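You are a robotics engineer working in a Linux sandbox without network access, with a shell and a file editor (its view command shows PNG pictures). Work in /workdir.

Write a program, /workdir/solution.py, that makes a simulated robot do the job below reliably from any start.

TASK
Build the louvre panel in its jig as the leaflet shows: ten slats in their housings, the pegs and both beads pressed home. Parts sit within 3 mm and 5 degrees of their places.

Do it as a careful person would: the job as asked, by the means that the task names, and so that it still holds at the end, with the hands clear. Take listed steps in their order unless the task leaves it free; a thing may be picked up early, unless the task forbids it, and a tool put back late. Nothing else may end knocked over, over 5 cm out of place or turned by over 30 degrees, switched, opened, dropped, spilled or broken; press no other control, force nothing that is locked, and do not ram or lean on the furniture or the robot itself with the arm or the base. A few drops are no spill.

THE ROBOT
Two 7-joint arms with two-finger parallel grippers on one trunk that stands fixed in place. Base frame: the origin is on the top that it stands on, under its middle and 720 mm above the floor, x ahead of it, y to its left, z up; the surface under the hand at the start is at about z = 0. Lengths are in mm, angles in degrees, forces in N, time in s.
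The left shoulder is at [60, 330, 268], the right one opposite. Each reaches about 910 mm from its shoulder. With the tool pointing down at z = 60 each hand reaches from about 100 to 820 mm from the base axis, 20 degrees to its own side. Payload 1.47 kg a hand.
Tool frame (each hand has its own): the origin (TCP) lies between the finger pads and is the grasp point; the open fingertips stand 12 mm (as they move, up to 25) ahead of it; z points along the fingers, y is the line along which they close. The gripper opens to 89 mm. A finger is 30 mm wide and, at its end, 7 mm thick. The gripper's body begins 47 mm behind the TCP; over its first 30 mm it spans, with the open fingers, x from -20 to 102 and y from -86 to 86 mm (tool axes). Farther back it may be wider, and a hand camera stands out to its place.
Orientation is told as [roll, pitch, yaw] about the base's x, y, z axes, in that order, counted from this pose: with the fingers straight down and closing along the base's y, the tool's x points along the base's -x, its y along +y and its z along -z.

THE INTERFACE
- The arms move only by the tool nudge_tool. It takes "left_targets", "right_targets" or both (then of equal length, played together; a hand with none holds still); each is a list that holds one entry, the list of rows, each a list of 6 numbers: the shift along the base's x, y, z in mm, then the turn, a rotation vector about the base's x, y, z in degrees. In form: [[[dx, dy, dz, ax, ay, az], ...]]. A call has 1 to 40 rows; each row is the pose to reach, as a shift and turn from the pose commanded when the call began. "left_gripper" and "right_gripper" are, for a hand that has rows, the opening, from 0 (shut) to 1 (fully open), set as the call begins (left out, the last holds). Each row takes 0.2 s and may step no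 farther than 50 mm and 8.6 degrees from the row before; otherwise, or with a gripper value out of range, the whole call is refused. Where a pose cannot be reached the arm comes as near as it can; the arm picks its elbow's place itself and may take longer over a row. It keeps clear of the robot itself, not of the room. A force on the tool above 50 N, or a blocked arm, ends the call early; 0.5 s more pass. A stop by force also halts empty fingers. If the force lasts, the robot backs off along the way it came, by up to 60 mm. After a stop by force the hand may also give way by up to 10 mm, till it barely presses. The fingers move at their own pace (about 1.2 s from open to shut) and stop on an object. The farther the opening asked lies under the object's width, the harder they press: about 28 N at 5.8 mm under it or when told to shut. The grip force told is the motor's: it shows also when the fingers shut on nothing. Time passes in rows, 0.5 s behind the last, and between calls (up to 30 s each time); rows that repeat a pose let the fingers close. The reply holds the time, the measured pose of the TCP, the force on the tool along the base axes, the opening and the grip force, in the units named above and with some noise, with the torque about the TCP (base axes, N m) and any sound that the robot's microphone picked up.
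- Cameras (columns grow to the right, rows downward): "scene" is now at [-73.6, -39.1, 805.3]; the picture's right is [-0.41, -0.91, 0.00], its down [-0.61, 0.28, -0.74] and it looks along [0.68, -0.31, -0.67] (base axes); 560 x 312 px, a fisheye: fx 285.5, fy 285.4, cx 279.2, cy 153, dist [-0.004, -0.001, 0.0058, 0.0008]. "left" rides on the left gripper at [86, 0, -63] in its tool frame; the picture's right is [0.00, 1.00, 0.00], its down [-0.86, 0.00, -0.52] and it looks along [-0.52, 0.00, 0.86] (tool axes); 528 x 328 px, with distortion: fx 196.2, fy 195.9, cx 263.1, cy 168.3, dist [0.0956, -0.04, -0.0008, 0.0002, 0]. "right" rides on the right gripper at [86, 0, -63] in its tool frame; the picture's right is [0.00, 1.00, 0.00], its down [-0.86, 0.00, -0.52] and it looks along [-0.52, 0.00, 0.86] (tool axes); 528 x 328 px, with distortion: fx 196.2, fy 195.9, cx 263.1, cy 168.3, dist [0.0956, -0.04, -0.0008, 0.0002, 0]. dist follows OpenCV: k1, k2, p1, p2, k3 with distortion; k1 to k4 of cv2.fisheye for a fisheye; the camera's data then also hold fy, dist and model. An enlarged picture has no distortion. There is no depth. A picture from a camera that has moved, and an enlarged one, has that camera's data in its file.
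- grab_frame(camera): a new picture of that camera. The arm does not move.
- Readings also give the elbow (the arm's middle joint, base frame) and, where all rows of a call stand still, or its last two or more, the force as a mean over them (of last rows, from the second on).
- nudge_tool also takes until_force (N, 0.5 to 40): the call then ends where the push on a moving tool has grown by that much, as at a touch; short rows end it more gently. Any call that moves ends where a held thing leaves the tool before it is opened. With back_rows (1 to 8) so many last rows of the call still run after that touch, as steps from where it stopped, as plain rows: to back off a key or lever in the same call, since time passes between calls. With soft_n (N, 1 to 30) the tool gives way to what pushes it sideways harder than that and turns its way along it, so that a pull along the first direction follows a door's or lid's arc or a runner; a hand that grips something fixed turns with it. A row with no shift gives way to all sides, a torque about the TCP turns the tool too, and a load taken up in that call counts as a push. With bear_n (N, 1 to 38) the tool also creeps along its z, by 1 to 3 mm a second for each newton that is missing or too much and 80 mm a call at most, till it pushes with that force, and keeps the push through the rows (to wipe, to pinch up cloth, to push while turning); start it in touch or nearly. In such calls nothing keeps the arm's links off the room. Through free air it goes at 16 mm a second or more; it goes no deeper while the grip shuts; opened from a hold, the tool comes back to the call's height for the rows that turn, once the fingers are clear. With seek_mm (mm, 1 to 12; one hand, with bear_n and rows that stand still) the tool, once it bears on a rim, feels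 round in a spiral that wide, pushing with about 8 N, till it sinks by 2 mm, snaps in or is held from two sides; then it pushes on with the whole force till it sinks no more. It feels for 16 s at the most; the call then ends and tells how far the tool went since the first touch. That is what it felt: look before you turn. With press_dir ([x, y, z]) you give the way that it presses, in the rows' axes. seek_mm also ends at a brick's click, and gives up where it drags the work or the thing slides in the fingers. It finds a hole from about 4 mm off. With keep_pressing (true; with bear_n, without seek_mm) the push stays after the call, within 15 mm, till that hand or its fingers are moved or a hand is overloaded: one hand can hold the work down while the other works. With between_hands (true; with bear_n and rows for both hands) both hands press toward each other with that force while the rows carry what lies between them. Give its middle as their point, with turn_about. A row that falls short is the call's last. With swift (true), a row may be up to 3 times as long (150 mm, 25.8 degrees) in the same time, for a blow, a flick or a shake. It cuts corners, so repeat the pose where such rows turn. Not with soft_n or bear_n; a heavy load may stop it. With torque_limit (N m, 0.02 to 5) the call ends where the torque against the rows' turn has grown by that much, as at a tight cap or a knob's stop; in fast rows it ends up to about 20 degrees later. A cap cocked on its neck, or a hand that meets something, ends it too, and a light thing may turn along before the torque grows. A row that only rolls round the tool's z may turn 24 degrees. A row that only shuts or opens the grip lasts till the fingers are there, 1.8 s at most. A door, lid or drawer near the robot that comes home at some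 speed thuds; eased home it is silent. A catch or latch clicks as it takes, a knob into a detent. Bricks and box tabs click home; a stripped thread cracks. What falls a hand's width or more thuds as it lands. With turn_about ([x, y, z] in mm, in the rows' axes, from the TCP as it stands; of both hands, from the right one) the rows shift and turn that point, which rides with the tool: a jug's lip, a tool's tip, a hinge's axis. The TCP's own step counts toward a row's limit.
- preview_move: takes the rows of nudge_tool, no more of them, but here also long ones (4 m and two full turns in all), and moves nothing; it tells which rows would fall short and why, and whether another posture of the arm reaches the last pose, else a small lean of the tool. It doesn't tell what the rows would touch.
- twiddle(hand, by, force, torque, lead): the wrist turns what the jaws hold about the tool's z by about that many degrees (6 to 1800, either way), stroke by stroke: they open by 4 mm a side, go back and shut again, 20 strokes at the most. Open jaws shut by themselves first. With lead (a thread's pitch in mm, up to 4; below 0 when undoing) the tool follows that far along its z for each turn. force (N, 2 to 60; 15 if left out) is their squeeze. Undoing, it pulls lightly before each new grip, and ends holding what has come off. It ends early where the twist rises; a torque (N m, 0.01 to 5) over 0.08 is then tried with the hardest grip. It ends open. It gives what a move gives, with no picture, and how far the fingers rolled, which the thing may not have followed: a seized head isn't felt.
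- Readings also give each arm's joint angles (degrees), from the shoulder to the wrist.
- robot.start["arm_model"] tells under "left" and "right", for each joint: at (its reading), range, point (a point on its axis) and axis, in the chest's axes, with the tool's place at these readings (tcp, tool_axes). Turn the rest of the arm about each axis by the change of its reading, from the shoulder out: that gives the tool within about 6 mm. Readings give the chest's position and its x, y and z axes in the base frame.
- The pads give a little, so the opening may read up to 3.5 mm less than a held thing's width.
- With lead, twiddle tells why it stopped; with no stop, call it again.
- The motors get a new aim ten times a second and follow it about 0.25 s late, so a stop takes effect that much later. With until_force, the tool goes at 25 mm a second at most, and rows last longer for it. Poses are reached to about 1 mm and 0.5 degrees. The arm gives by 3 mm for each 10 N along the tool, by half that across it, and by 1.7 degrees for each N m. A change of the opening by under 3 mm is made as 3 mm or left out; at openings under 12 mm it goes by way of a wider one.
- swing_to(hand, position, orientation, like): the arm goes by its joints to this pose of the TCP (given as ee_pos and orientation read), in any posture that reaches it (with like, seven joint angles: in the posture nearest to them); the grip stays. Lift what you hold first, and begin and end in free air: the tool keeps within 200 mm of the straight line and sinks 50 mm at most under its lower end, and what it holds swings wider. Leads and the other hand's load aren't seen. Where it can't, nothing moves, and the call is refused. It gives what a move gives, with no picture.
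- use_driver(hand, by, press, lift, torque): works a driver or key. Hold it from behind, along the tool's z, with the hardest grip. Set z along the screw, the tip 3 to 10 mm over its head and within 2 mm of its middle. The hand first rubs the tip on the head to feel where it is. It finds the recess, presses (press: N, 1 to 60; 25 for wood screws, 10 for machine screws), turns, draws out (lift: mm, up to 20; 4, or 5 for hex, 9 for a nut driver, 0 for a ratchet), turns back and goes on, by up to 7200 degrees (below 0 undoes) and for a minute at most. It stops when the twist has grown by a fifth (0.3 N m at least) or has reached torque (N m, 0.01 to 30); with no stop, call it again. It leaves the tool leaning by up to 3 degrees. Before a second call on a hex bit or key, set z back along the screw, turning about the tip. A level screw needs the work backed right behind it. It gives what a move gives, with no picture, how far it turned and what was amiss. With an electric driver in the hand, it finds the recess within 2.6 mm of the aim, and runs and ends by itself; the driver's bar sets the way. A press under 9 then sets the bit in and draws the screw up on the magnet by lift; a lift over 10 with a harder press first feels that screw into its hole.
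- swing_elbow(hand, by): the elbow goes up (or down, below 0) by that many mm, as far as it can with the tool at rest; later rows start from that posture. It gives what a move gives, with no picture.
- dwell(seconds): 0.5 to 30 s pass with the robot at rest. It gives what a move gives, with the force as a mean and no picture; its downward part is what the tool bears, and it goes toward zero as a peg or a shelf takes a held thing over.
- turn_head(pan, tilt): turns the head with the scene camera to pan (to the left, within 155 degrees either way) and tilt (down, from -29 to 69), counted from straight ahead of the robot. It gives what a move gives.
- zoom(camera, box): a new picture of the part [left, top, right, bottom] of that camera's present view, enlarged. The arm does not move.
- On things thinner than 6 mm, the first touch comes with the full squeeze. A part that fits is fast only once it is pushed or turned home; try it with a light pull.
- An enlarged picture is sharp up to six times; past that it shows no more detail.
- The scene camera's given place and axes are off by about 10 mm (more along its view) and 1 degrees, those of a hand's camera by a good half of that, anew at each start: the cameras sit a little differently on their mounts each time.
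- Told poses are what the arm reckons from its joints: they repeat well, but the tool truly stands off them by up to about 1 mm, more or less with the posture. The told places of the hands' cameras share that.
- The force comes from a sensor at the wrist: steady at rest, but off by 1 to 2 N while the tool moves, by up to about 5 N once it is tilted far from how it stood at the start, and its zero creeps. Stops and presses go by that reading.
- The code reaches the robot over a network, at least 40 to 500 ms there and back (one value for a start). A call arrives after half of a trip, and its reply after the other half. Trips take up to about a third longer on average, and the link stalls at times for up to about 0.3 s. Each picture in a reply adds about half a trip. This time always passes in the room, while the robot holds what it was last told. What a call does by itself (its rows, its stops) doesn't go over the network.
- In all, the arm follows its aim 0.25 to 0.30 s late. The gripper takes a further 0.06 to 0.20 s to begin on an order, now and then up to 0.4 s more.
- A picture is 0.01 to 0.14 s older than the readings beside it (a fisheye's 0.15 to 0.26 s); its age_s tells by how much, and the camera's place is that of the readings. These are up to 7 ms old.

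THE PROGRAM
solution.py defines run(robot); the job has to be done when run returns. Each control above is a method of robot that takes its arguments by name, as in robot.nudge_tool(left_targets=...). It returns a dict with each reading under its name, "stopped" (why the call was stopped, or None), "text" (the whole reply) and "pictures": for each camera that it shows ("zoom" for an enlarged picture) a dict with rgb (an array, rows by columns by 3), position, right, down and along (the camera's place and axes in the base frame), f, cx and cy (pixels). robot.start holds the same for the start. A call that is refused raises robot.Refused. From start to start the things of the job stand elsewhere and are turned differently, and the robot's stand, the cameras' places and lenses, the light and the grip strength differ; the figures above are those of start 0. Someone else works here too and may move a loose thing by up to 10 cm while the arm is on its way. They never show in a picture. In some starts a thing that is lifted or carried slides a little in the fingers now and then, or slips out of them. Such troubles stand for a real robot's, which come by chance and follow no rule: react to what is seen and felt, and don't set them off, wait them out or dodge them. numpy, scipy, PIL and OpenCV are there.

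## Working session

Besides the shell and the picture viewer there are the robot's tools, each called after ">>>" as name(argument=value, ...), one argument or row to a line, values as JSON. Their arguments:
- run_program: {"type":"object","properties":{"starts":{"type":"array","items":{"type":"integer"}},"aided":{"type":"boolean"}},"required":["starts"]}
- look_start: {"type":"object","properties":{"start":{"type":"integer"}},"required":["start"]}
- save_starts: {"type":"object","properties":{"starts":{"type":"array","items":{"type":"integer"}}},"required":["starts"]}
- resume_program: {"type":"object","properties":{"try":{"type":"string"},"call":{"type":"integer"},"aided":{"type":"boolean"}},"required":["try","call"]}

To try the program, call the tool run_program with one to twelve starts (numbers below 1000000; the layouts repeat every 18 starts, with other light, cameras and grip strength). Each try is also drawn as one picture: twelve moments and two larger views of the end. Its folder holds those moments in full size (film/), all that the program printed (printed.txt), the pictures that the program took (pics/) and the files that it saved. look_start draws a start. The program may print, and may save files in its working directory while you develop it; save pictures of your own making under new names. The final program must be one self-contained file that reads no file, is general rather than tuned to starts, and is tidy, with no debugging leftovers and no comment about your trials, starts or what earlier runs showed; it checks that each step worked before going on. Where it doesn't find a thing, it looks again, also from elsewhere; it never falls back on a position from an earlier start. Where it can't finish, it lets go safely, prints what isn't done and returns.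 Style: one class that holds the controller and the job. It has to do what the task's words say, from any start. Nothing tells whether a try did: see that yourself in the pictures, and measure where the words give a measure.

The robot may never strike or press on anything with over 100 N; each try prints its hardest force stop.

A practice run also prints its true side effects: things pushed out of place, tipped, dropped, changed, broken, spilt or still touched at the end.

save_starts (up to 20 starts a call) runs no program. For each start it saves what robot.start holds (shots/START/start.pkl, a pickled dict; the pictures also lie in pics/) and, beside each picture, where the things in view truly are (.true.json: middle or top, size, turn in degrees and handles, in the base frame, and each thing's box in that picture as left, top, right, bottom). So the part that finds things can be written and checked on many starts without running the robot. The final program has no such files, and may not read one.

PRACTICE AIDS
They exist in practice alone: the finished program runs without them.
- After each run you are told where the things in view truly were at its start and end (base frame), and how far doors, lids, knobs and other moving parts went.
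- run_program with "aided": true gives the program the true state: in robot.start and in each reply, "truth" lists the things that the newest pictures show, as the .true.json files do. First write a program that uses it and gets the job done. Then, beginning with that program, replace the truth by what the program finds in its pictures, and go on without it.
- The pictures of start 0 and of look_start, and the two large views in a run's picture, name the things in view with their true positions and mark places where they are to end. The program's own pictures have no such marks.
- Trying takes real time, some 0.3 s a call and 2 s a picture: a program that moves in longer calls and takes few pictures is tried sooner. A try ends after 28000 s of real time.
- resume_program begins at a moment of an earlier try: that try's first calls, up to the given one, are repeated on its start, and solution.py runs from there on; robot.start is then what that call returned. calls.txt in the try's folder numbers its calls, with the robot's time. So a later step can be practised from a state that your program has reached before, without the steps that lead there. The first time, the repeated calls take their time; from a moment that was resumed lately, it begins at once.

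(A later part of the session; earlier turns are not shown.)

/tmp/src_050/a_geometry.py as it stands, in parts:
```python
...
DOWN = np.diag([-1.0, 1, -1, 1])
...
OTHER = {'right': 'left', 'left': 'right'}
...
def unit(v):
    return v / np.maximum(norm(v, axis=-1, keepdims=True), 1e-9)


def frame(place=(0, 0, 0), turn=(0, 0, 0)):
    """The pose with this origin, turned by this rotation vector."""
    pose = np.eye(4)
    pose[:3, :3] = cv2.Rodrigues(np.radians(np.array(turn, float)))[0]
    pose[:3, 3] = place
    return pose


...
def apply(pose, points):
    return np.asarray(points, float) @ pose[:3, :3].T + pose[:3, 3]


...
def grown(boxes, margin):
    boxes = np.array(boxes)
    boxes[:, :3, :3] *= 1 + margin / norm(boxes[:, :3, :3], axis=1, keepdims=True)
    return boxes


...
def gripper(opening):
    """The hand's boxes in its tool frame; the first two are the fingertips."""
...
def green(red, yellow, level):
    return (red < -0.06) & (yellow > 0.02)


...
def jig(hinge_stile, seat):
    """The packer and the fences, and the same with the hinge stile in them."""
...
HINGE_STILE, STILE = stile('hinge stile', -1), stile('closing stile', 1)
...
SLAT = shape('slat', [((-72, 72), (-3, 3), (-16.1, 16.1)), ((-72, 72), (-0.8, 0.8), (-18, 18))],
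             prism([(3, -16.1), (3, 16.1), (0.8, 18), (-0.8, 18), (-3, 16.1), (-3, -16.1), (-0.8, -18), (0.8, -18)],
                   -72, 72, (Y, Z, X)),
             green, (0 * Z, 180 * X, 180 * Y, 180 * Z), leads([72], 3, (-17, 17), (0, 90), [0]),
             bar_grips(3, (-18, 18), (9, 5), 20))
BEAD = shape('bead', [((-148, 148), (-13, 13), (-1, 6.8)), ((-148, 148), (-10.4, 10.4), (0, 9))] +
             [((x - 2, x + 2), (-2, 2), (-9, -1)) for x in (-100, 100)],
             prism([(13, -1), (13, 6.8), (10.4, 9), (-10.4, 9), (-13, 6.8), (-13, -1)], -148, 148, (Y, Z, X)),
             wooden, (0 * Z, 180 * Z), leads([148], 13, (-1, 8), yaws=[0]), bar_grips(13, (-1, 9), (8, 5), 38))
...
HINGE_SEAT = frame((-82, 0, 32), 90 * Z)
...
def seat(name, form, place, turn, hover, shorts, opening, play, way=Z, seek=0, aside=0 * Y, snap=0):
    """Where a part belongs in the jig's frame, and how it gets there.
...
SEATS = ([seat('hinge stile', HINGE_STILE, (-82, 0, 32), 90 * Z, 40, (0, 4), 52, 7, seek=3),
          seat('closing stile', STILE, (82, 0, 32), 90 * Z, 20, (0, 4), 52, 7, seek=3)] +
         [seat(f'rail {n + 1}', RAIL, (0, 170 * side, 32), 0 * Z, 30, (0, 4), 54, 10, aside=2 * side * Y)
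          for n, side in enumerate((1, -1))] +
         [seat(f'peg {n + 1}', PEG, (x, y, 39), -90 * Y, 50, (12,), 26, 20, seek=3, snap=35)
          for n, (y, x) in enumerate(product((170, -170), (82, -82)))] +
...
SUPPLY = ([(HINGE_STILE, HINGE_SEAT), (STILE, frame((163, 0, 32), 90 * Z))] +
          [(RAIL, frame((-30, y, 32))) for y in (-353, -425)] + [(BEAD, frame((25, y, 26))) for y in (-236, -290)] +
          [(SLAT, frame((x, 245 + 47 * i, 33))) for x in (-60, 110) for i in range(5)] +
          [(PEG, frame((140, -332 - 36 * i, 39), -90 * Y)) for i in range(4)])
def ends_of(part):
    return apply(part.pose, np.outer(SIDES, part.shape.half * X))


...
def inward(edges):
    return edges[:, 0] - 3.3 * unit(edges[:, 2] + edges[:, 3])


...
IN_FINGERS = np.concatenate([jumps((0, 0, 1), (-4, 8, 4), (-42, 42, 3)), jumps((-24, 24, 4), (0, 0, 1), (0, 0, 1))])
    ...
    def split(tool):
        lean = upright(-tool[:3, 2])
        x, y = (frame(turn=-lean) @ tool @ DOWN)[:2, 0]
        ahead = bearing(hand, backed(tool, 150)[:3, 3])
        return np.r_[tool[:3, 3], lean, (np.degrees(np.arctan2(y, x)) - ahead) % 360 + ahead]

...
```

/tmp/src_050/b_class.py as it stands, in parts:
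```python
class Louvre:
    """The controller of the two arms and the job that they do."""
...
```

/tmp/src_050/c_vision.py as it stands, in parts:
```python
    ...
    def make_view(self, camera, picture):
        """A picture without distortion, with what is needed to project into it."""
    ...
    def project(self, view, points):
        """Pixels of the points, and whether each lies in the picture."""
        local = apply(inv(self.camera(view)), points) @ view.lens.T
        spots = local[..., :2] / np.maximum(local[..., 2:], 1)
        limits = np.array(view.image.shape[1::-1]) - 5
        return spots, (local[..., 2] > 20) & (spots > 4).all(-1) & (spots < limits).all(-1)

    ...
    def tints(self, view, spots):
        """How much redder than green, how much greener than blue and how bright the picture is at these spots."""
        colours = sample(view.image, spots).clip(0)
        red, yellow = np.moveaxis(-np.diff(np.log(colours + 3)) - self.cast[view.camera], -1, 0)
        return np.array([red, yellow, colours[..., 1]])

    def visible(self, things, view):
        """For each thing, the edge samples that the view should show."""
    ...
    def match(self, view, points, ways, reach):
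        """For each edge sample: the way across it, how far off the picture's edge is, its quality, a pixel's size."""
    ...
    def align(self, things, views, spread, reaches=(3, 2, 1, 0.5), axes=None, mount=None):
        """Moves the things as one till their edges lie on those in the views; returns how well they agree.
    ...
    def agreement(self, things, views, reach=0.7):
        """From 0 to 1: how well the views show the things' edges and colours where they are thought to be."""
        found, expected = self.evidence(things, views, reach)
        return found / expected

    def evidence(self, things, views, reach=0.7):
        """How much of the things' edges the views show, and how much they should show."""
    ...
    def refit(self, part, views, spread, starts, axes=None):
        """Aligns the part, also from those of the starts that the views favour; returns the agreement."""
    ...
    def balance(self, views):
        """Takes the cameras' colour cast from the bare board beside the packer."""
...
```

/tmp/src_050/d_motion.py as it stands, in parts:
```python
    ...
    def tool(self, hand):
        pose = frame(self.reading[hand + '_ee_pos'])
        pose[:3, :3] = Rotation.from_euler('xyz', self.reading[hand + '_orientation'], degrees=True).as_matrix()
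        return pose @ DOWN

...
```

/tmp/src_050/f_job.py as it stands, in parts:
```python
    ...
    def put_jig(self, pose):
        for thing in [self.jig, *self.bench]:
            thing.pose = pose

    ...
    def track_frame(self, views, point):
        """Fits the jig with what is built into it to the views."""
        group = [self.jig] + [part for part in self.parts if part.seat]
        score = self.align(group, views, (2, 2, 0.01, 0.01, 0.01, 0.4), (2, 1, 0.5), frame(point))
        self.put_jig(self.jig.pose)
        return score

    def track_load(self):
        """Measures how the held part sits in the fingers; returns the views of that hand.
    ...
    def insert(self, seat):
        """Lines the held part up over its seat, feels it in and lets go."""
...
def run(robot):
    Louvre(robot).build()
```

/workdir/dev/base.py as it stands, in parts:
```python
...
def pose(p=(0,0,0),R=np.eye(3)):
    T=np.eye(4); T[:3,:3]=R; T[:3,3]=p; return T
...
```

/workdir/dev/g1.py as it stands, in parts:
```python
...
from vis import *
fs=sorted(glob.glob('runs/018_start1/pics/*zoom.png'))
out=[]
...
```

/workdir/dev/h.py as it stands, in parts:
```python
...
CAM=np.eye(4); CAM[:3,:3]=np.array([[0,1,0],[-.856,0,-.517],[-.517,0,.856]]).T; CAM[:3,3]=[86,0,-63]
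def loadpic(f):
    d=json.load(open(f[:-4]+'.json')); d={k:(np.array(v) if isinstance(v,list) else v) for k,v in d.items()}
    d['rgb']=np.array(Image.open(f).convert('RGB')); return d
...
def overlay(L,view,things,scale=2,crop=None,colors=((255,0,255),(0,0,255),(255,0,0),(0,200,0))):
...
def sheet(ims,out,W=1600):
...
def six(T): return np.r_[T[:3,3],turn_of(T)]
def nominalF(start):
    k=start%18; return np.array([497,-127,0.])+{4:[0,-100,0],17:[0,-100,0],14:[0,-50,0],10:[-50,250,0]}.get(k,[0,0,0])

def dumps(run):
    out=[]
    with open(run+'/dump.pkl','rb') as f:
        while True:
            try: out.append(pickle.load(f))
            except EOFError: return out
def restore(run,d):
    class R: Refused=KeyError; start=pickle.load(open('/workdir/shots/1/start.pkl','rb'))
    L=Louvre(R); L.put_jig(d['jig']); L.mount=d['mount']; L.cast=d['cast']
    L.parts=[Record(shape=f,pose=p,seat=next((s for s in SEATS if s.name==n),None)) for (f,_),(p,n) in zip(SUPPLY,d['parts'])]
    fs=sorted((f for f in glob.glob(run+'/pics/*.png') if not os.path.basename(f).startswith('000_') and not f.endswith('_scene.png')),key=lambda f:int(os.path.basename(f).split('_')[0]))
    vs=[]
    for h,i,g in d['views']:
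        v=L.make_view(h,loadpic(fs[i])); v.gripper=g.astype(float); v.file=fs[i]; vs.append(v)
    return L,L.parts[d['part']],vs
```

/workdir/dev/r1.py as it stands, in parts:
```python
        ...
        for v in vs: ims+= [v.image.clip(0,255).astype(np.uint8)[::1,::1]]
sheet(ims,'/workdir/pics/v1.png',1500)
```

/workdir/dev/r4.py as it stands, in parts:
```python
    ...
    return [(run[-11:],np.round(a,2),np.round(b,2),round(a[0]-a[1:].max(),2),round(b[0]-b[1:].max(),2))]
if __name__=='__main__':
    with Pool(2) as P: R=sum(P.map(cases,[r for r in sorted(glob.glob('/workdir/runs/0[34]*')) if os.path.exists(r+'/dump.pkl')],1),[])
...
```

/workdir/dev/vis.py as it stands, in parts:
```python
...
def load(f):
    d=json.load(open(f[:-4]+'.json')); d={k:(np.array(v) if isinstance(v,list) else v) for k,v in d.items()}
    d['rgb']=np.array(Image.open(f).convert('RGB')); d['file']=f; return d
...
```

View /workdir/runs/051_start1012/film.png

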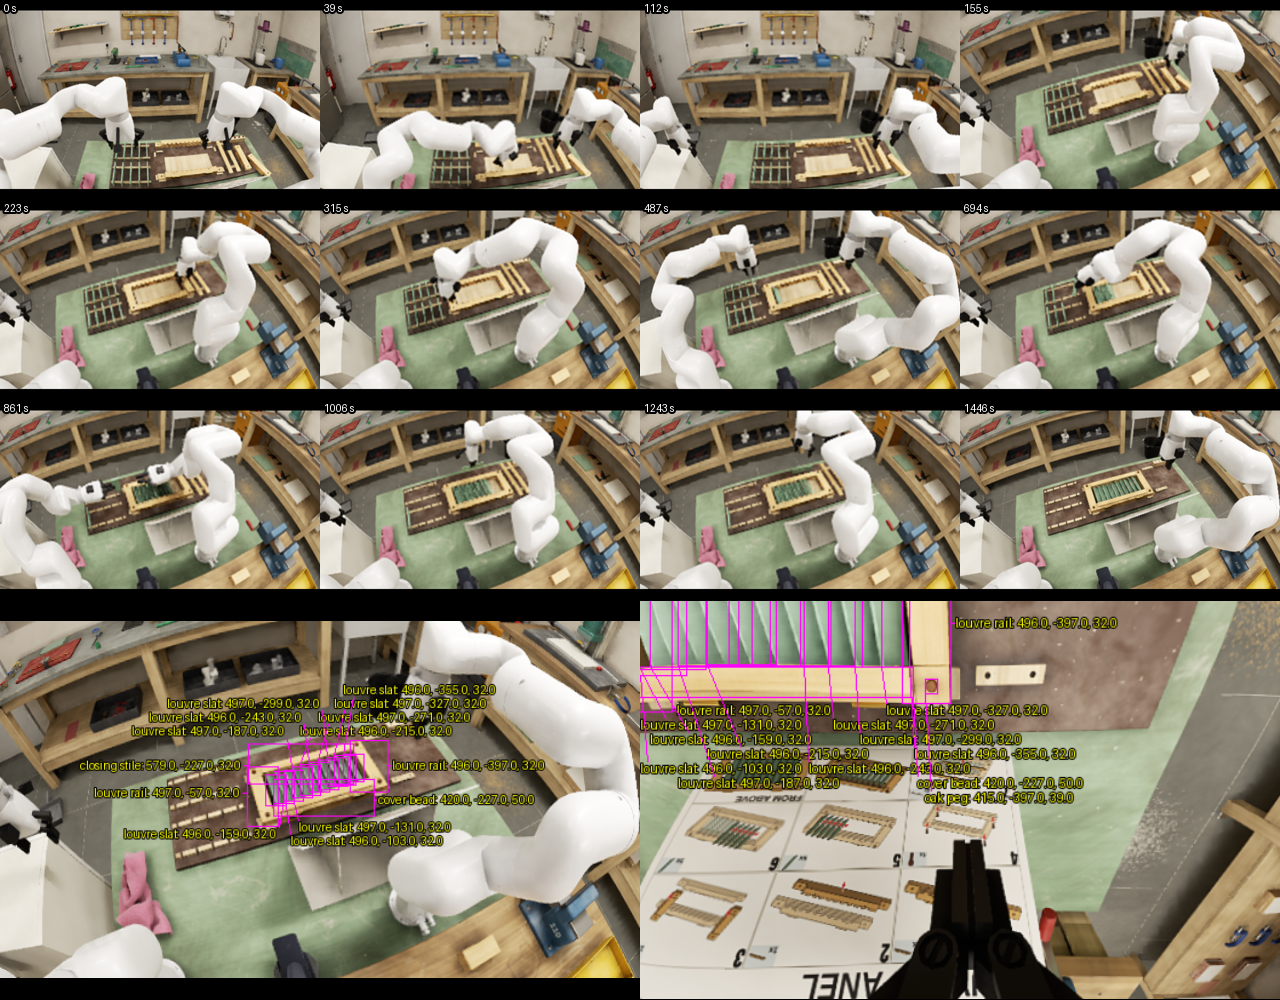

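```bash
cd /workdir; tail -32 runs/051_start1012/calls.txt | cut -c1-200; ls runs/051_start1012/pics | tail -8; ls runs/051_start1012/pics | wc -l; grep -c . runs/051_start1012/calls.txt; grep -i "snap\|heard" runs/051_start1012/calls.txt | head
```

```text
792 1378.2 s nudge_tool
793 1379.9 s nudge_tool
794 1381.7 s nudge_tool
795 1385.2 s nudge_tool
796 1385.3 s grab_frame
797 1386.8 s nudge_tool
798 1386.8 s grab_frame
799 1387.8 s nudge_tool
800 1391.2 s nudge_tool
801 1392.6 s nudge_tool
802 1394.4 s nudge_tool
803 1394.5 s grab_frame
804 1394.5 s zoom
805 1399.3 s nudge_tool
806 1400.2 s nudge_tool
807 1400.2 s grab_frame
808 1400.4 s zoom
809 1402.1 s nudge_tool
810 1402.1 s grab_frame
811 1402.2 s zoom
812 1403.6 s nudge_tool
813 1406.0 s nudge_tool
814 1423.4 s nudge_tool
815 1425.4 s nudge_tool
816 1427.2 s nudge_tool
817 1431.4 s nudge_tool
818 1432.6 s nudge_tool
819 1435.5 s nudge_tool
820 1440.3 s nudge_tool
821 1442.1 s nudge_tool
822 1443.9 s nudge_tool
823 1446.5 s nudge_tool
865_right.json
865_right.png
866_zoom.json
866_zoom.png
868_right.json
868_right.png
869_zoom.json
869_zoom.png
526
823
```

```bash
cd /workdir; cat > dev/endcheck.py <<'E'
"""Measures the unlisted pegs and bead in a finished try from the pictures that it took."""
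from h import *
from multiprocessing import Pool
def check(run):
    class R: Refused=KeyError; start=pickle.load(open('/workdir/shots/1/start.pkl','rb'))
    L=Louvre(R); L.put_jig(frame(nominalF(int(run.split('start')[-1]))))
    fs=sorted((f for f in glob.glob(run+'/pics/*.png') if not os.path.basename(f).startswith('000_') and not f.endswith('_scene.png')),key=lambda f:int(os.path.basename(f).split('_')[0]))
    def view(f):
        h='left' if 'left' in os.path.basename(f) else 'right'; v=L.make_view(h,loadpic(f))
        v.gripper=grown(v.told@inv(CAM)@np.concatenate([gripper(w)[:-1] for w in (26,42,88.8)]),2); return v
    for h in OTHER:
        vs=[view(f) for f in fs[1:9] if h in os.path.basename(f)]
        g=[L.jig,Record(shape=HINGE_STILE,pose=L.jig.pose@HINGE_SEAT)]
        L.align(g,vs,(1,1,.01,.01,.01,.3),(10,6,4,2,1,.5,.5),mount=h); L.put_jig(L.jig.pose); L.balance(vs)
    L.parts=[Record(shape=s.shape,pose=L.jig.pose@s.pose,seat=s) for s in SEATS[:-1]]
    vs=[view(f) for f in fs if 'zoom' not in f][-2:]
    L.track_frame(vs,L.jig.pose[:3,3]); out=[]; ims=[]
    bead=L.parts[-1]; home=bead.pose; ax=frame(home[:3,3])
    s=L.refit(bead,vs,(.3,.1,5,1,.1,.1),np.array([frame(z*Z)@home for z in range(0,9,2)]),ax)
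    out.append('bead1 ends dz %s (%.2f)'%(np.round((ends_of(bead)-ends_of(Record(shape=BEAD,pose=home)))[:,2],1),s)); bead.pose=home
    for v in vs[:1]: ims.append(overlay(L,v,[bead],1.0,30))
    L.parts=L.parts[:-1]
    hands=[f for f in fs if 'zoom' not in f]
    late=[view(f) for f in hands[-14:]]
    L.parts=L.parts
    for p in L.parts[4:8]:
        home=p.pose
        use=[v for v in late if len(L.visible([p],v)[0])>25]
        sc=[]
        for z in range(-4,15):
            p.pose=frame(z*Z)@home; sc.append(L.agreement([p],use,1) if use else 0)
        p.pose=home; out.append('%s dz %+d (%.2f, %d views)'%(p.seat.name,np.argmax(sc)-4,max(sc),len(use)))
    zs=[f for f in fs if 'zoom' in f][-1]
    last=np.array(Image.open(sorted(glob.glob(run+'/film/*.png'))[-1]).convert('RGB'))
    return run.split('/')[-1]+': '+'; '.join(out), [np.array(Image.open(zs).convert('RGB')),last]
if __name__=='__main__':
    runs=[r for p in sys.argv[1:] for r in sorted(glob.glob('/workdir/runs/'+p))]
    with Pool(2) as P: R=P.map(check,runs,1)
    for t,_ in R: print(t)
    pickle.dump([(r,i) for r,(_,i) in zip(runs,R)],open('/tmp/end.pkl','wb'))
    print([i.shape for i in R[0][1]])
E
time python3 dev/endcheck.py '051*' 2>&1 | tail -20
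```

```text
051_start1012: bead1 ends dz [ 1.  -0.4] (0.72); peg 1 dz +0 (0.65, 1 views); peg 2 dz +0 (0.56, 2 views); peg 3 dz +0 (0.69, 9 views); peg 4 dz -1 (0.25, 2 views)
051_start1013: bead1 ends dz [0.2 1.5] (0.70); peg 1 dz +4 (0.60, 1 views); peg 2 dz +1 (0.65, 2 views); peg 3 dz +0 (0.66, 11 views); peg 4 dz +14 (0.00, 1 views)
051_start1018: bead1 ends dz [ 1.  -0.4] (0.75); peg 1 dz -1 (0.50, 4 views); peg 2 dz -4 (0.00, 0 views); peg 3 dz +0 (0.77, 9 views); peg 4 dz +0 (0.39, 3 views)
051_start1022: bead1 ends dz [ 0.5 -0.1] (0.70); peg 1 dz +1 (0.47, 2 views); peg 2 dz +2 (0.54, 2 views); peg 3 dz +0 (0.62, 8 views); peg 4 dz +0 (0.40, 2 views)
051_start1023: bead1 ends dz [0.6 0.5] (0.68); peg 1 dz +0 (0.52, 1 views); peg 2 dz +1 (0.52, 2 views); peg 3 dz +0 (0.59, 11 views); peg 4 dz -2 (0.38, 2 views)
051_start1025: bead1 ends dz [0.6 0.7] (0.66); peg 1 dz +0 (0.48, 1 views); peg 2 dz +1 (0.50, 3 views); peg 3 dz +0 (0.66, 11 views); peg 4 dz +14 (0.01, 1 views)
[(560, 560, 3), (400, 640, 3)]
real	0m15.040s
user	0m24.488s
sys	0m2.440s
```

```bash
cd /workdir; awk '$2>800 && $2<1130' runs/051_start1012/calls.txt | awk '{printf "%s:%d%s ", $1, $2, ($4=="nudge_tool"?"":substr($4,1,1))}'; echo; python3 - <<'E'
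import glob,json,os
fs=sorted(glob.glob('/workdir/runs/051_start1012/pics/*.json'),key=lambda f:int(os.path.basename(f).split('_')[0]))
print(json.load(open(fs[-3])).keys())
import numpy as np
for f in fs[150:235]:
    d=json.load(open(f)); 
    if 'zoom' not in f: print(os.path.basename(f)[:-5],np.round(d['position']).astype(int).tolist(),end='; ')
E
```

```text
453:803 454:804 455:806 456:811 457:812 458:812g 459:812z 460:814 461:814g 462:814z 463:816 464:820 465:821 466:823 467:826 468:826g 469:833 470:838 471:838g 472:839 473:840g 474:841 475:844 476:846 477:847 478:853 479:854g 480:854z 481:860 482:862 483:863g 484:864 485:868 486:869 487:870 488:872 489:878 490:878g 491:878z 492:885 493:886 494:886g 495:886z 496:888 497:888g 498:888z 499:890 500:891 501:893 502:894 503:896 504:897 505:898 506:899 507:901 508:902 509:903 510:905 511:906 512:907 513:909 514:910 515:912 516:913 517:914 518:916 519:917 520:918 521:920 522:921 523:923 524:924 525:925 526:925g 527:925z 528:927 529:927g 530:927z 531:929 532:930 533:932 534:933 535:934 536:936 537:937 538:938 539:940 540:941 541:942 542:944 543:945 544:946 545:948 546:949 547:950 548:952 549:953 550:954 551:956 552:957 553:958 554:960 555:961 556:962 557:963 558:963g 559:963z 560:965 561:965g 562:965z 563:967 564:968 565:970 566:971 567:973 568:974 569:975 570:977 571:978 572:979 573:981 574:982 575:983 576:985 577:986 578:987 579:989 580:990 581:991 582:993 583:994 584:995 585:997 586:998 587:1000 588:1005 589:1010 590:1011 591:1013 592:1017 593:1017z 594:1026 595:1027s 596:1027g 597:1029 598:1029g 599:1033 600:1037 601:1037g 602:1039 603:1039g 604:1042 605:1042g 606:1044 607:1044g 608:1053 609:1053g 610:1056 611:1056g 612:1059 613:1059g 614:1062 615:1062g 616:1064 617:1064g 618:1065 619:1069 620:1070 621:1071 622:1078 623:1078g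 624:1081 625:1081g 626:1085 627:1085g 628:1092 629:1092g 630:1095 631:1095g 632:1098 633:1098g 634:1105 635:1105g 636:1107 637:1107g 638:1108 639:1112 640:1113 641:1115 642:1119 643:1120g 644:1120z 645:1126 646:1128 647:1128g 648:1129 
dict_keys(['position', 'right', 'down', 'along', 'f', 'cx', 'cy', 'age_s'])
486_left [563, -167, 134]; 493_left [519, -289, 237]; 496_right [522, 160, 239]; 498_right [522, 160, 174]; 506_right [582, -181, 149]; 509_right [582, -195, 135]; 516_right [582, -280, 220]; 519_left [692, 205, 240]; 521_left [692, 206, 175]; 527_left [524, 97, 88]; 532_right [522, -136, 87]; 539_right [522, -98, 87]; 543_right [579, -208, 148]; 546_right [586, -222, 133]; 576_right [586, -207, 148]; 579_right [586, -222, 133]; 609_right [587, -208, 148]; 612_right [586, -222, 134]; 648_left [498, 155, 393]; 650_left [558, 25, 393]; 653_right [498, -184, 392]; 655_right [558, -355, 393]; 657_right [498, -524, 393]; 659_right [559, -654, 393]; 661_right [688, -328, 213]; 663_right [740, -237, 212]; 666_right [665, -164, 212]; 668_right [656, -164, 240]; 670_right [655, -163, 175]; 676_right [681, -331, 249]; 678_right [740, -237, 248]; 680_right [659, -162, 248]; 682_right [672, -328, 196]; 684_right [724, -237, 197]; 686_right [650, -163, 197]; 688_right [638, -163, 214]; 690_right [638, -162, 148]; 697_right [667, -28, 181]; 701_left [577, 111, 216]; 708_left [588, 86, 188]; 712_left [541, -197, 159]; 715_left [543, -207, 152]; 719_left [535, -193, 164]; 722_left [534, -208, 151]; 730_left [499, 154, 393]; 734_left [558, 24, 393]; 738_right [498, -185, 392]; 740_right [557, -355, 393]; 742_right [496, -526, 393]; 744_right [556, -656, 393]; 746_right [510, -405, 217]; 748_right [572, -321, 218]; 750_right [507, -239, 217]; 752_right [541, -409, 215]; 754_right [546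, -383, 156]; 767_right [673, -399, 248]; 769_right [742, -314, 249]; 771_right [669, -231, 248]; 773_right [676, -401, 212]; 775_right [739, -316, 212]; 777_right [673, -234, 211]; 779_right [677, -231, 238]; 781_right [668, -232, 173]; 788_right [582, -208, 148]; 
```

```bash
cd /workdir; python3 - <<'E'
import sys; sys.path.insert(0,'dev')
from h import *
r='runs/051_start1012/pics/'
ims=[]
for n in ('509_right','546_right','612_right','532_right','539_right','670_right'):
    im=np.array(Image.open(r+n+'.png').convert('RGB')); im=cv2.resize(im,None,fx=1.45,fy=1.45,interpolation=cv2.INTER_CUBIC)
    cv2.putText(im,n,(5,20),0,.7,(255,255,0),2); ims.append(im)
zs=sorted(glob.glob(r+'*zoom.png'),key=lambda f:int(os.path.basename(f).split('_')[0]))
for f in zs:
    n=int(os.path.basename(f).split('_')[0])
    if n in (510,547,613):
        im=np.array(Image.open(f).convert('RGB'))[100:460,40:540].copy(); cv2.putText(im,str(n),(5,20),0,.7,(255,255,0),2); ims.append(im)
sheet(ims,'/workdir/pics/v1.png',1540)
E
```

```text
(no output)
```

View /workdir/pics/v1.png

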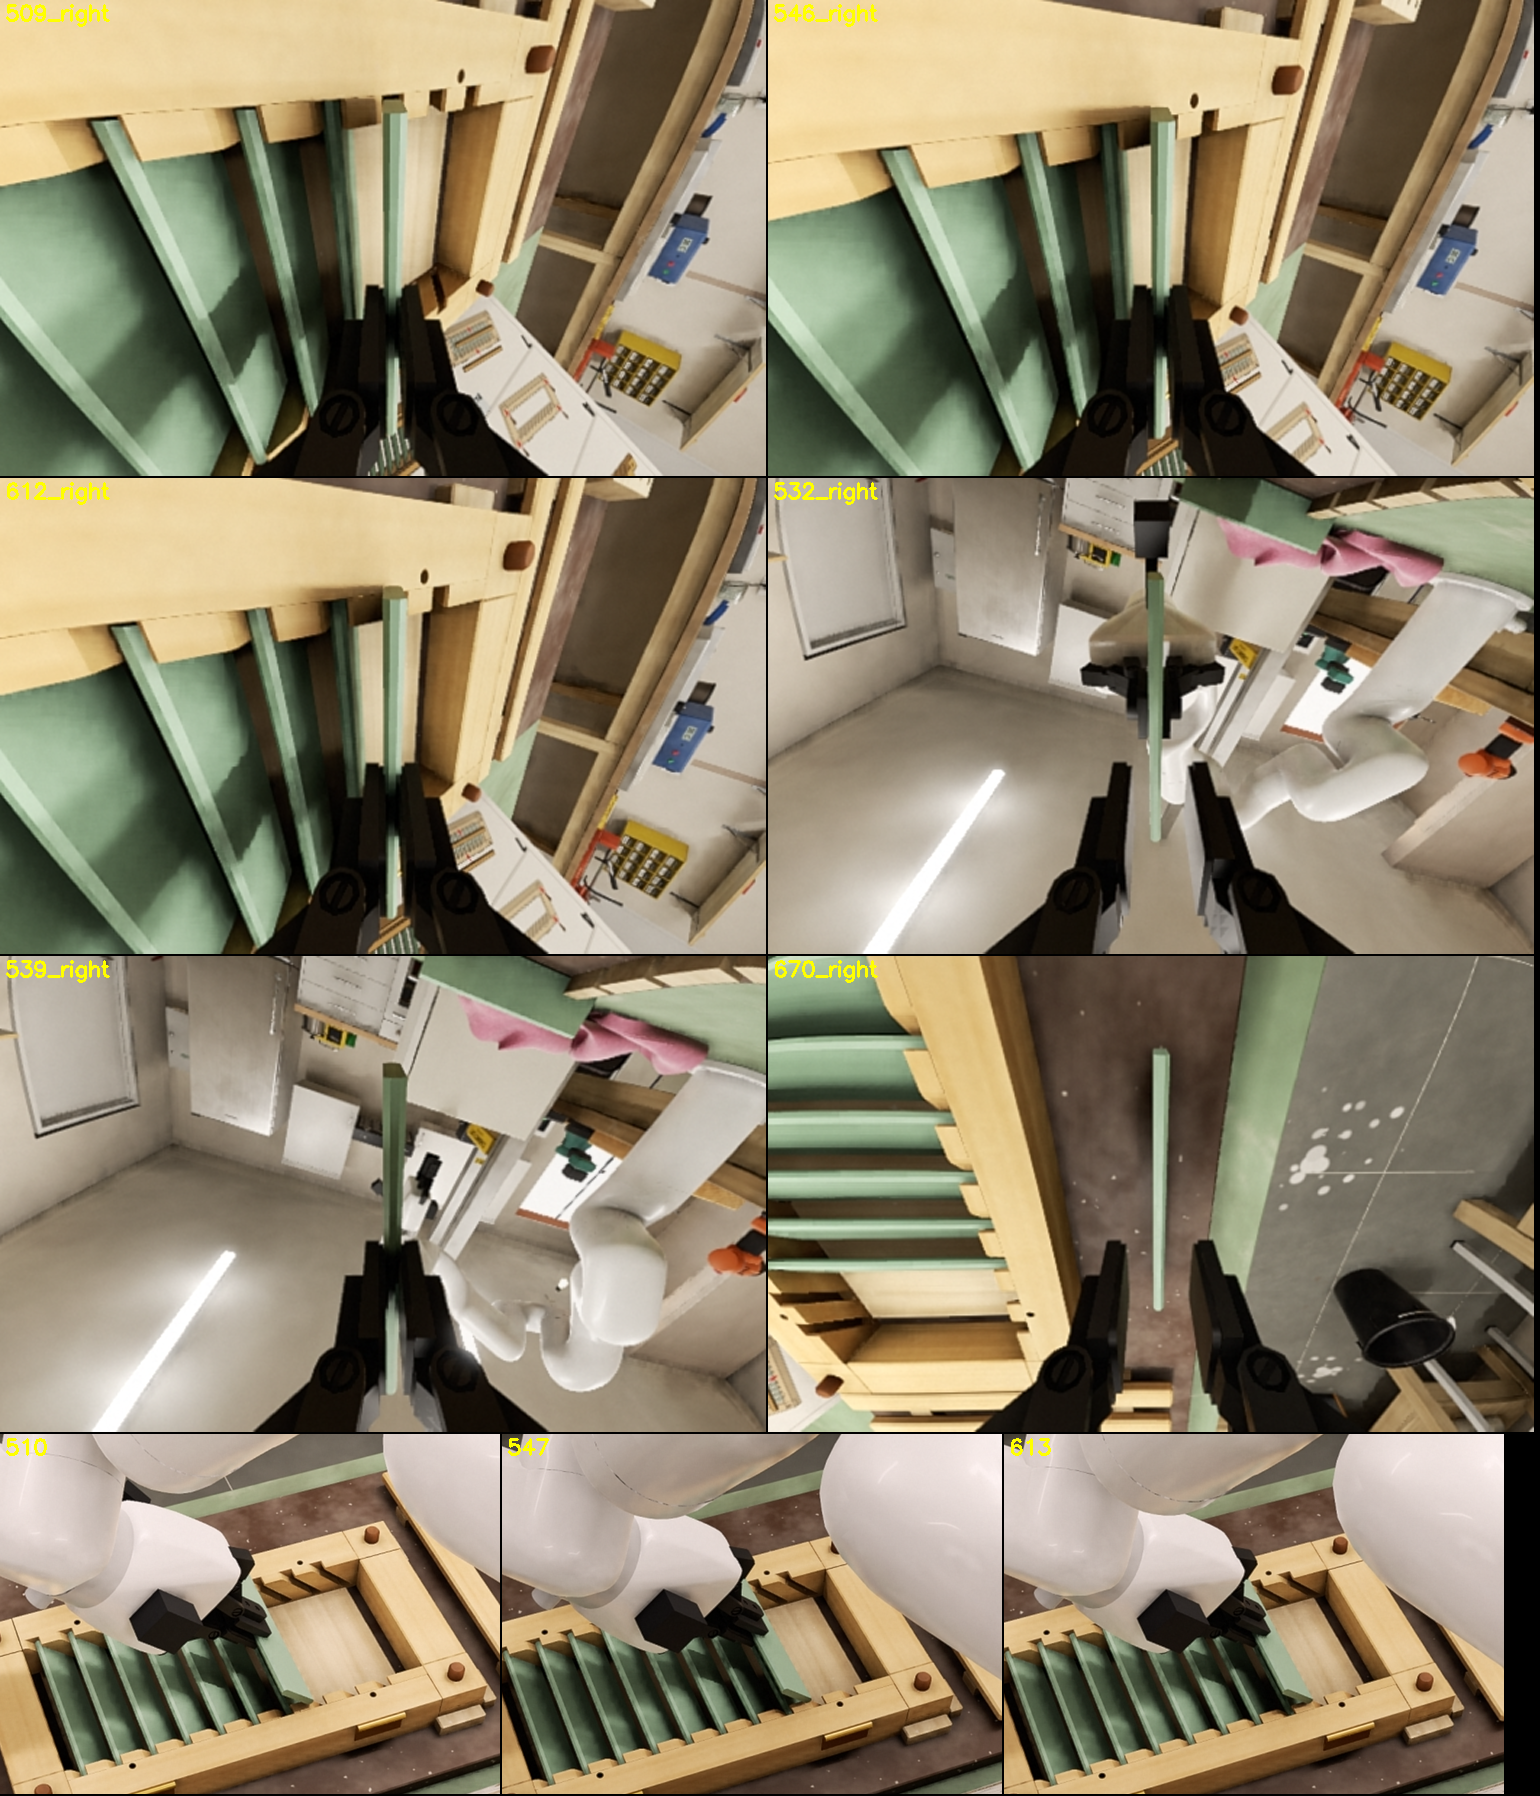

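```bash
cd /workdir; cat > dev/r5.py <<'E'
from h import *
run='/workdir/runs/051_start1012'
class R: Refused=KeyError; start=pickle.load(open('/workdir/shots/1/start.pkl','rb'))
L=Louvre(R); L.put_jig(frame(nominalF(1012)))
fs=sorted((f for f in glob.glob(run+'/pics/*.png') if not os.path.basename(f).startswith('000_') and not f.endswith('_scene.png')),key=lambda f:int(os.path.basename(f).split('_')[0]))
def view(f,w=6,tool=None):
    h='left' if 'left' in os.path.basename(f) else 'right' if 'right' in os.path.basename(f) else 'scene'; v=L.make_view(h,loadpic(f))
    v.tool=v.told@inv(CAM) if tool is None else tool
    v.gripper=grown(v.tool@gripper(w)[:-1 if tool is None else None],2); return v
for h in OTHER:
    vs=[view(f,88.8) for f in fs[1:9] if h in os.path.basename(f)]
    g=[L.jig,Record(shape=HINGE_STILE,pose=L.jig.pose@HINGE_SEAT)]
    L.align(g,vs,(1,1,.01,.01,.01,.3),(10,6,4,2,1,.5,.5),mount=h); L.put_jig(L.jig.pose); L.balance(vs)
P=lambda n:[f for f in fs if os.path.basename(f).startswith('%03d_'%n)][0]
ims=[]
for n,k in ((506,15),(509,15),(543,16),(546,16),(576,16),(579,16),(609,16),(612,16)):
    L.parts=[Record(shape=s.shape,pose=L.jig.pose@s.pose,seat=s) for s in SEATS[:k]]
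    v=view(P(n)); z=view(P(n+1),tool=v.tool)
    L.track_frame([v],v.tool[:3,3])
    g=[L.jig]+L.parts
    if n==506:
        res=[]
        for x,y in product(range(-42,43,6),repeat=2):
            L.mount['scene']=frame((x,y,0)); res.append((L.agreement(g[:5],[z],3),L.mount['scene']))
        L.mount['scene']=max(res,key=lambda r:r[0])[1]
    sc=L.align(g,[z],(0,)*6,(4,3,2,1,.7),mount='scene')
    seat=SEATS[k]; home=L.jig.pose@seat.pose; d=68 if n in (506,543,576,609) else 48
    p=Record(shape=SLAT,pose=frame(d*seat.way)@home,seat=None); L.parts.append(p); pads=v.tool@frame(18*Z)
    s=L.refit(p,[v,z],(3,.5,3,.5,4,.5),pads@IN_FINGERS@inv(pads)@p.pose,pads)
    s=L.align([p],[v,z],(3,1,3,1,4,1),(1,.7,.5),pads)
    print(n,'frame %.2f slat %.2f'%(sc,s),[round(L.agreement([p],[u]),2) for u in (v,z)],'in seat',six(inv(frame(d*seat.way)@home)@p.pose),'tool',six(inv(frame(d*seat.way)@home)@v.tool@DOWN))
    if n in (509,546,612): ims+=[overlay(L,v,[p],1.3,60),overlay(L,z,[p],2.5,60)]
sheet(ims,'/workdir/pics/v1.png',1540)
E
python3 dev/r5.py
```

```text
506 frame 0.72 slat 0.50 [np.float64(0.7), np.float64(0.3)] in seat [-1.84 -0.42  5.36 -0.19  6.7   0.17] tool [ -0.42  -0.06  33.58   0.26  -0.06 179.7 ]
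509 frame 0.73 slat 0.45 [np.float64(0.59), np.float64(0.28)] in seat [ 1.15  0.08 -0.19  0.01  0.13 -0.08] tool [ -0.44   0.12  33.97   0.28  -0.07 179.69]
543 frame 0.70 slat 0.61 [np.float64(0.7), np.float64(0.48)] in seat [-5.02  0.93  0.33  0.24  0.82  0.27] tool [ -3.39   1.11  33.9    0.19  -0.4  179.89]
546 frame 0.68 slat 0.53 [np.float64(0.57), np.float64(0.44)] in seat [ 0.36 -0.18  3.16 -0.36 -0.05  0.33] tool [  5.19   2.09  31.66  -1.81  -0.35 179.88]
576 frame 0.70 slat 0.53 [np.float64(0.59), np.float64(0.42)] in seat [ 0.47 -0.38  3.55 -0.64  0.61  0.43] tool [  5.22   1.92  32.36  -1.65  -0.54 179.93]
579 frame 0.70 slat 0.57 [np.float64(0.59), np.float64(0.5)] in seat [ 3.65  1.28 -0.84 -0.29  0.05  0.27] tool [  4.67   1.47  31.82  -1.69  -0.56 179.96]
609 frame 0.71 slat 0.51 [np.float64(0.59), np.float64(0.4)] in seat [ 0.99 -0.15  3.25 -0.54  0.72  0.01] tool [  5.7    2.06  32.    -1.89  -0.74 179.47]
612 frame 0.71 slat 0.56 [np.float64(0.59), np.float64(0.49)] in seat [ 3.47  1.47 -0.55 -0.1   0.37 -0.11] tool [  4.57   1.68  32.11  -1.9   -0.74 179.48]
```

```bash
cd /workdir; cat > dev/r6.py <<'E'
from h import *
from multiprocessing import Pool
def load(run,d):
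    L,p,vs=restore(run,d); p.pose=d['pose']; hand=vs[0].camera; tool=vs[0].told@inv(CAM)
    L.see=lambda *a:vs[:1]; L.see_from_head=lambda *a:vs[1:]; L.tool=lambda h:tool
    L.hold=Record(part=p,hand=hand,pose=inv(p.pose)@tool); return L,p,vs,tool
def held(run):
    try: D=dumps(run)
    except Exception: return []
    return [d for d in D if d['name']=='refit' and d['held'] and SUPPLY[d['part']][0] is SLAT and tuple(d['args'][0])==(2,.3,1.5,.3,4,.3) and d['truth'] and len(d['views'])==2]
def cases(run):
    out=[]
    for d in held(run):
        try: L,p,vs,tool=load(run,d)
        except Exception: continue
        try: L.track_load()
        except RuntimeError: continue
        ts=[np.array(t['centre']) for t in d['truth'] if 'slat' in t['name']]
        t=min(ts,key=lambda t:norm(t-p.pose[:3,3]))
        if norm(t-p.pose[:3,3])>25: continue
        err=(p.pose[:3,3]-t)@tool[:3,:3]; base=p.pose; sgn=np.sign(base[:3,0]@tool[:3,0]); scan=[]
        rel=inv(tool)@base; k=np.argmax(abs(rel[1,:3])); off=np.degrees(np.arcsin(np.clip(rel[[0,2],k],-1,1)))
        for x in range(-8,9):
            p.pose=base@frame(sgn*x*X); row=[]
            for v in vs:
                e=L.visible([p],v)[0]; e=e[abs(unit(e[:,1])[:,0])<.5]
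                if len(e):
                    pts=apply(p.pose,e[:,0]); q=L.match(v,pts,e[:,1]@p.pose[:3,:3].T,.7)[2]
                    right=green(*L.tints(v,L.project(v,apply(p.pose,inward(e)))[0][None]))[0]; ln=norm(e[:,1],axis=1)+1
                    row+=[(q*(.2+.8*right))@ln,q@ln,ln.sum()]
                else: row+=[0,0,0]
                row+=list(L.evidence([p],[v]))
            scan.append(row)
        out.append(dict(run=run[-11:],call=d['call'],err=err,off=off,y=rel[1,3],k=k,scan=np.array(scan),z=base[2,3],rel=six(rel)))
    return out
if __name__=='__main__':
    with Pool(2) as P: R=sum(P.map(cases,[r for r in sorted(glob.glob('/workdir/runs/0[345]*')) if os.path.exists(r+'/dump.pkl') and r.split('/')[-1][:3] in ('031','033','036','038','039','043','044','045','046','049','050')],1),[])
    pickle.dump(R,open('/tmp/r6.pkl','wb')); print(len(R))
E
time python3 dev/r6.py 2>&1 | tail; python3 - <<'E'
import pickle,numpy as np
np.set_printoptions(precision=1,suppress=True,linewidth=200)
R=pickle.load(open('/tmp/r6.pkl','rb'))
E=np.array([r['err'] for r in R]); print('err pct',np.percentile(E,[0,1,5,50,95,99,100],axis=0).T)
print('off',np.percentile(abs(np.array([r['off'] for r in R])),[50,95,99,100],axis=0).T, 'y',np.percentile([r['y'] for r in R],[0,1,50,99,100]))
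print((abs(E[:,0])>2.8).sum(),len(E))
E
```

```text
765
err pct [[-6.1 -1.5 -1.   0.2  1.5  2.9  5.7]
 [-6.1 -1.8 -1.3 -0.2  0.9  1.3  2. ]
 [-7.9 -2.8 -1.7 -0.1  2.3  4.4  8.4]]
off [[0.2 0.6 0.8 0.9]
 [0.1 0.3 0.4 0.5]] y [-1.1 -0.7  0.3  1.4  1.9]
11 765
real	3m30.031s
user	6m45.652s
sys	0m1.703s
```

```bash
cd /workdir; python3 - <<'E'
import pickle,numpy as np
np.set_printoptions(precision=1,suppress=True,linewidth=200)
R=pickle.load(open('/tmp/r6.pkl','rb')); xs=np.arange(-8,9)
E=np.array([r['err'][0] for r in R]); S=np.array([r['scan'] for r in R])
crit={'tint ends':S[...,0]+S[...,5],'plain ends':S[...,1]+S[...,6],'hand ends':S[...,0],'hand plain':S[...,1],'head ends':S[...,5],'all ratio':(S[...,3]+S[...,8])/(S[...,4]+S[...,9]),
 'ends norm':S[...,0]/(S[...,2]+20)+S[...,5]/(S[...,7]+20)}
for k,c in crit.items():
    for m in (1.0,1.15,1.3):
        c2=c.copy(); c2[:,6:11]*=m; d=xs[c2.argmax(1)]; d[abs(d)<=2]=0; e=E+d
        print(k,m,'outliers',(abs(e)>2.8).sum(),'fixed',((abs(E)>2.8)&(abs(e)<=2.8)).sum(),'broken',((abs(E)<=2.8)&(abs(e)>2.8)).sum())
for r in R:
    if abs(r['err'][0])>2.8: print(r['run'],r['call'],r['err'],r['rel'],'z',round(r['z']), 'best',xs[(r['scan'][:,0]+r['scan'][:,5]).argmax()])
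E
```

```text
tint ends 1.0 outliers 50 fixed 2 broken 41
tint ends 1.15 outliers 31 fixed 2 broken 22
tint ends 1.3 outliers 21 fixed 2 broken 12
plain ends 1.0 outliers 52 fixed 1 broken 42
plain ends 1.15 outliers 31 fixed 1 broken 21
plain ends 1.3 outliers 20 fixed 0 broken 9
hand ends 1.0 outliers 492 fixed 2 broken 483
hand ends 1.15 outliers 404 fixed 2 broken 395
hand ends 1.3 outliers 265 fixed 2 broken 256
hand plain 1.0 outliers 102 fixed 3 broken 94
hand plain 1.15 outliers 79 fixed 2 broken 70
hand plain 1.3 outliers 71 fixed 1 broken 61
head ends 1.0 outliers 52 fixed 1 broken 42
head ends 1.15 outliers 37 fixed 1 broken 27
head ends 1.3 outliers 27 fixed 1 broken 17
all ratio 1.0 outliers 46 fixed 2 broken 37
all ratio 1.15 outliers 13 fixed 0 broken 2
all ratio 1.3 outliers 11 fixed 0 broken 0
ends norm 1.0 outliers 50 fixed 2 broken 41
ends norm 1.15 outliers 26 fixed 2 broken 17
ends norm 1.3 outliers 17 fixed 2 broken 8
031_start31 482 [-6.1 -0.5 -0.9] [ -4.9   0.8  33.1 179.8  -0.5   1.9] z 65 best 3
033_start40 644 [ 3.4 -0.3 -0.6] [39.5  0.4 34.2  0.1 -0.  -0.3] z 121 best -2
033_start40 648 [ 2.8  0.1 -1. ] [  39.6    0.3   34.2 -179.9    0.6   -0.1] z 80 best -2
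033_start50 504 [3.9 0.7 0.9] [   4.7    0.3   36.7 -179.9    0.6    0.5] z 66 best -3
033_start50 873 [ 3.6 -1.   4.7] [ -16.5    0.4   39.  -179.9    0.7    0.4] z 66 best -1
033_start50 913 [ 2.8 -1.7  5.3] [   1.2    0.3   44.7 -179.5    0.1   -9.1] z 74 best -8
033_start50 916 [ 4.8 -1.8  5.9] [   2.7    0.2   44.8 -179.5    0.2   -9. ] z 66 best 0
033_start50 1042 [ 4.5 -0.8  5.2] [ -16.2    0.2   39.4 -179.7    0.5   -0.4] z 69 best 0
033_start50 1060 [ 5.7 -1.4 -7.9] [   3.7    0.1   31.1 -179.8    0.3    8. ] z 82 best -8
033_start50 1063 [ 2.9 -1.7 -5.3] [  1.3   0.3  33.5 179.9  -0.9  -4.2] z 66 best 1
038_start54 370 [ 2.9 -0.9  3.1] [  1.9  -0.4  36.7 179.8  -0.7  -0.1] z 63 best -1
```

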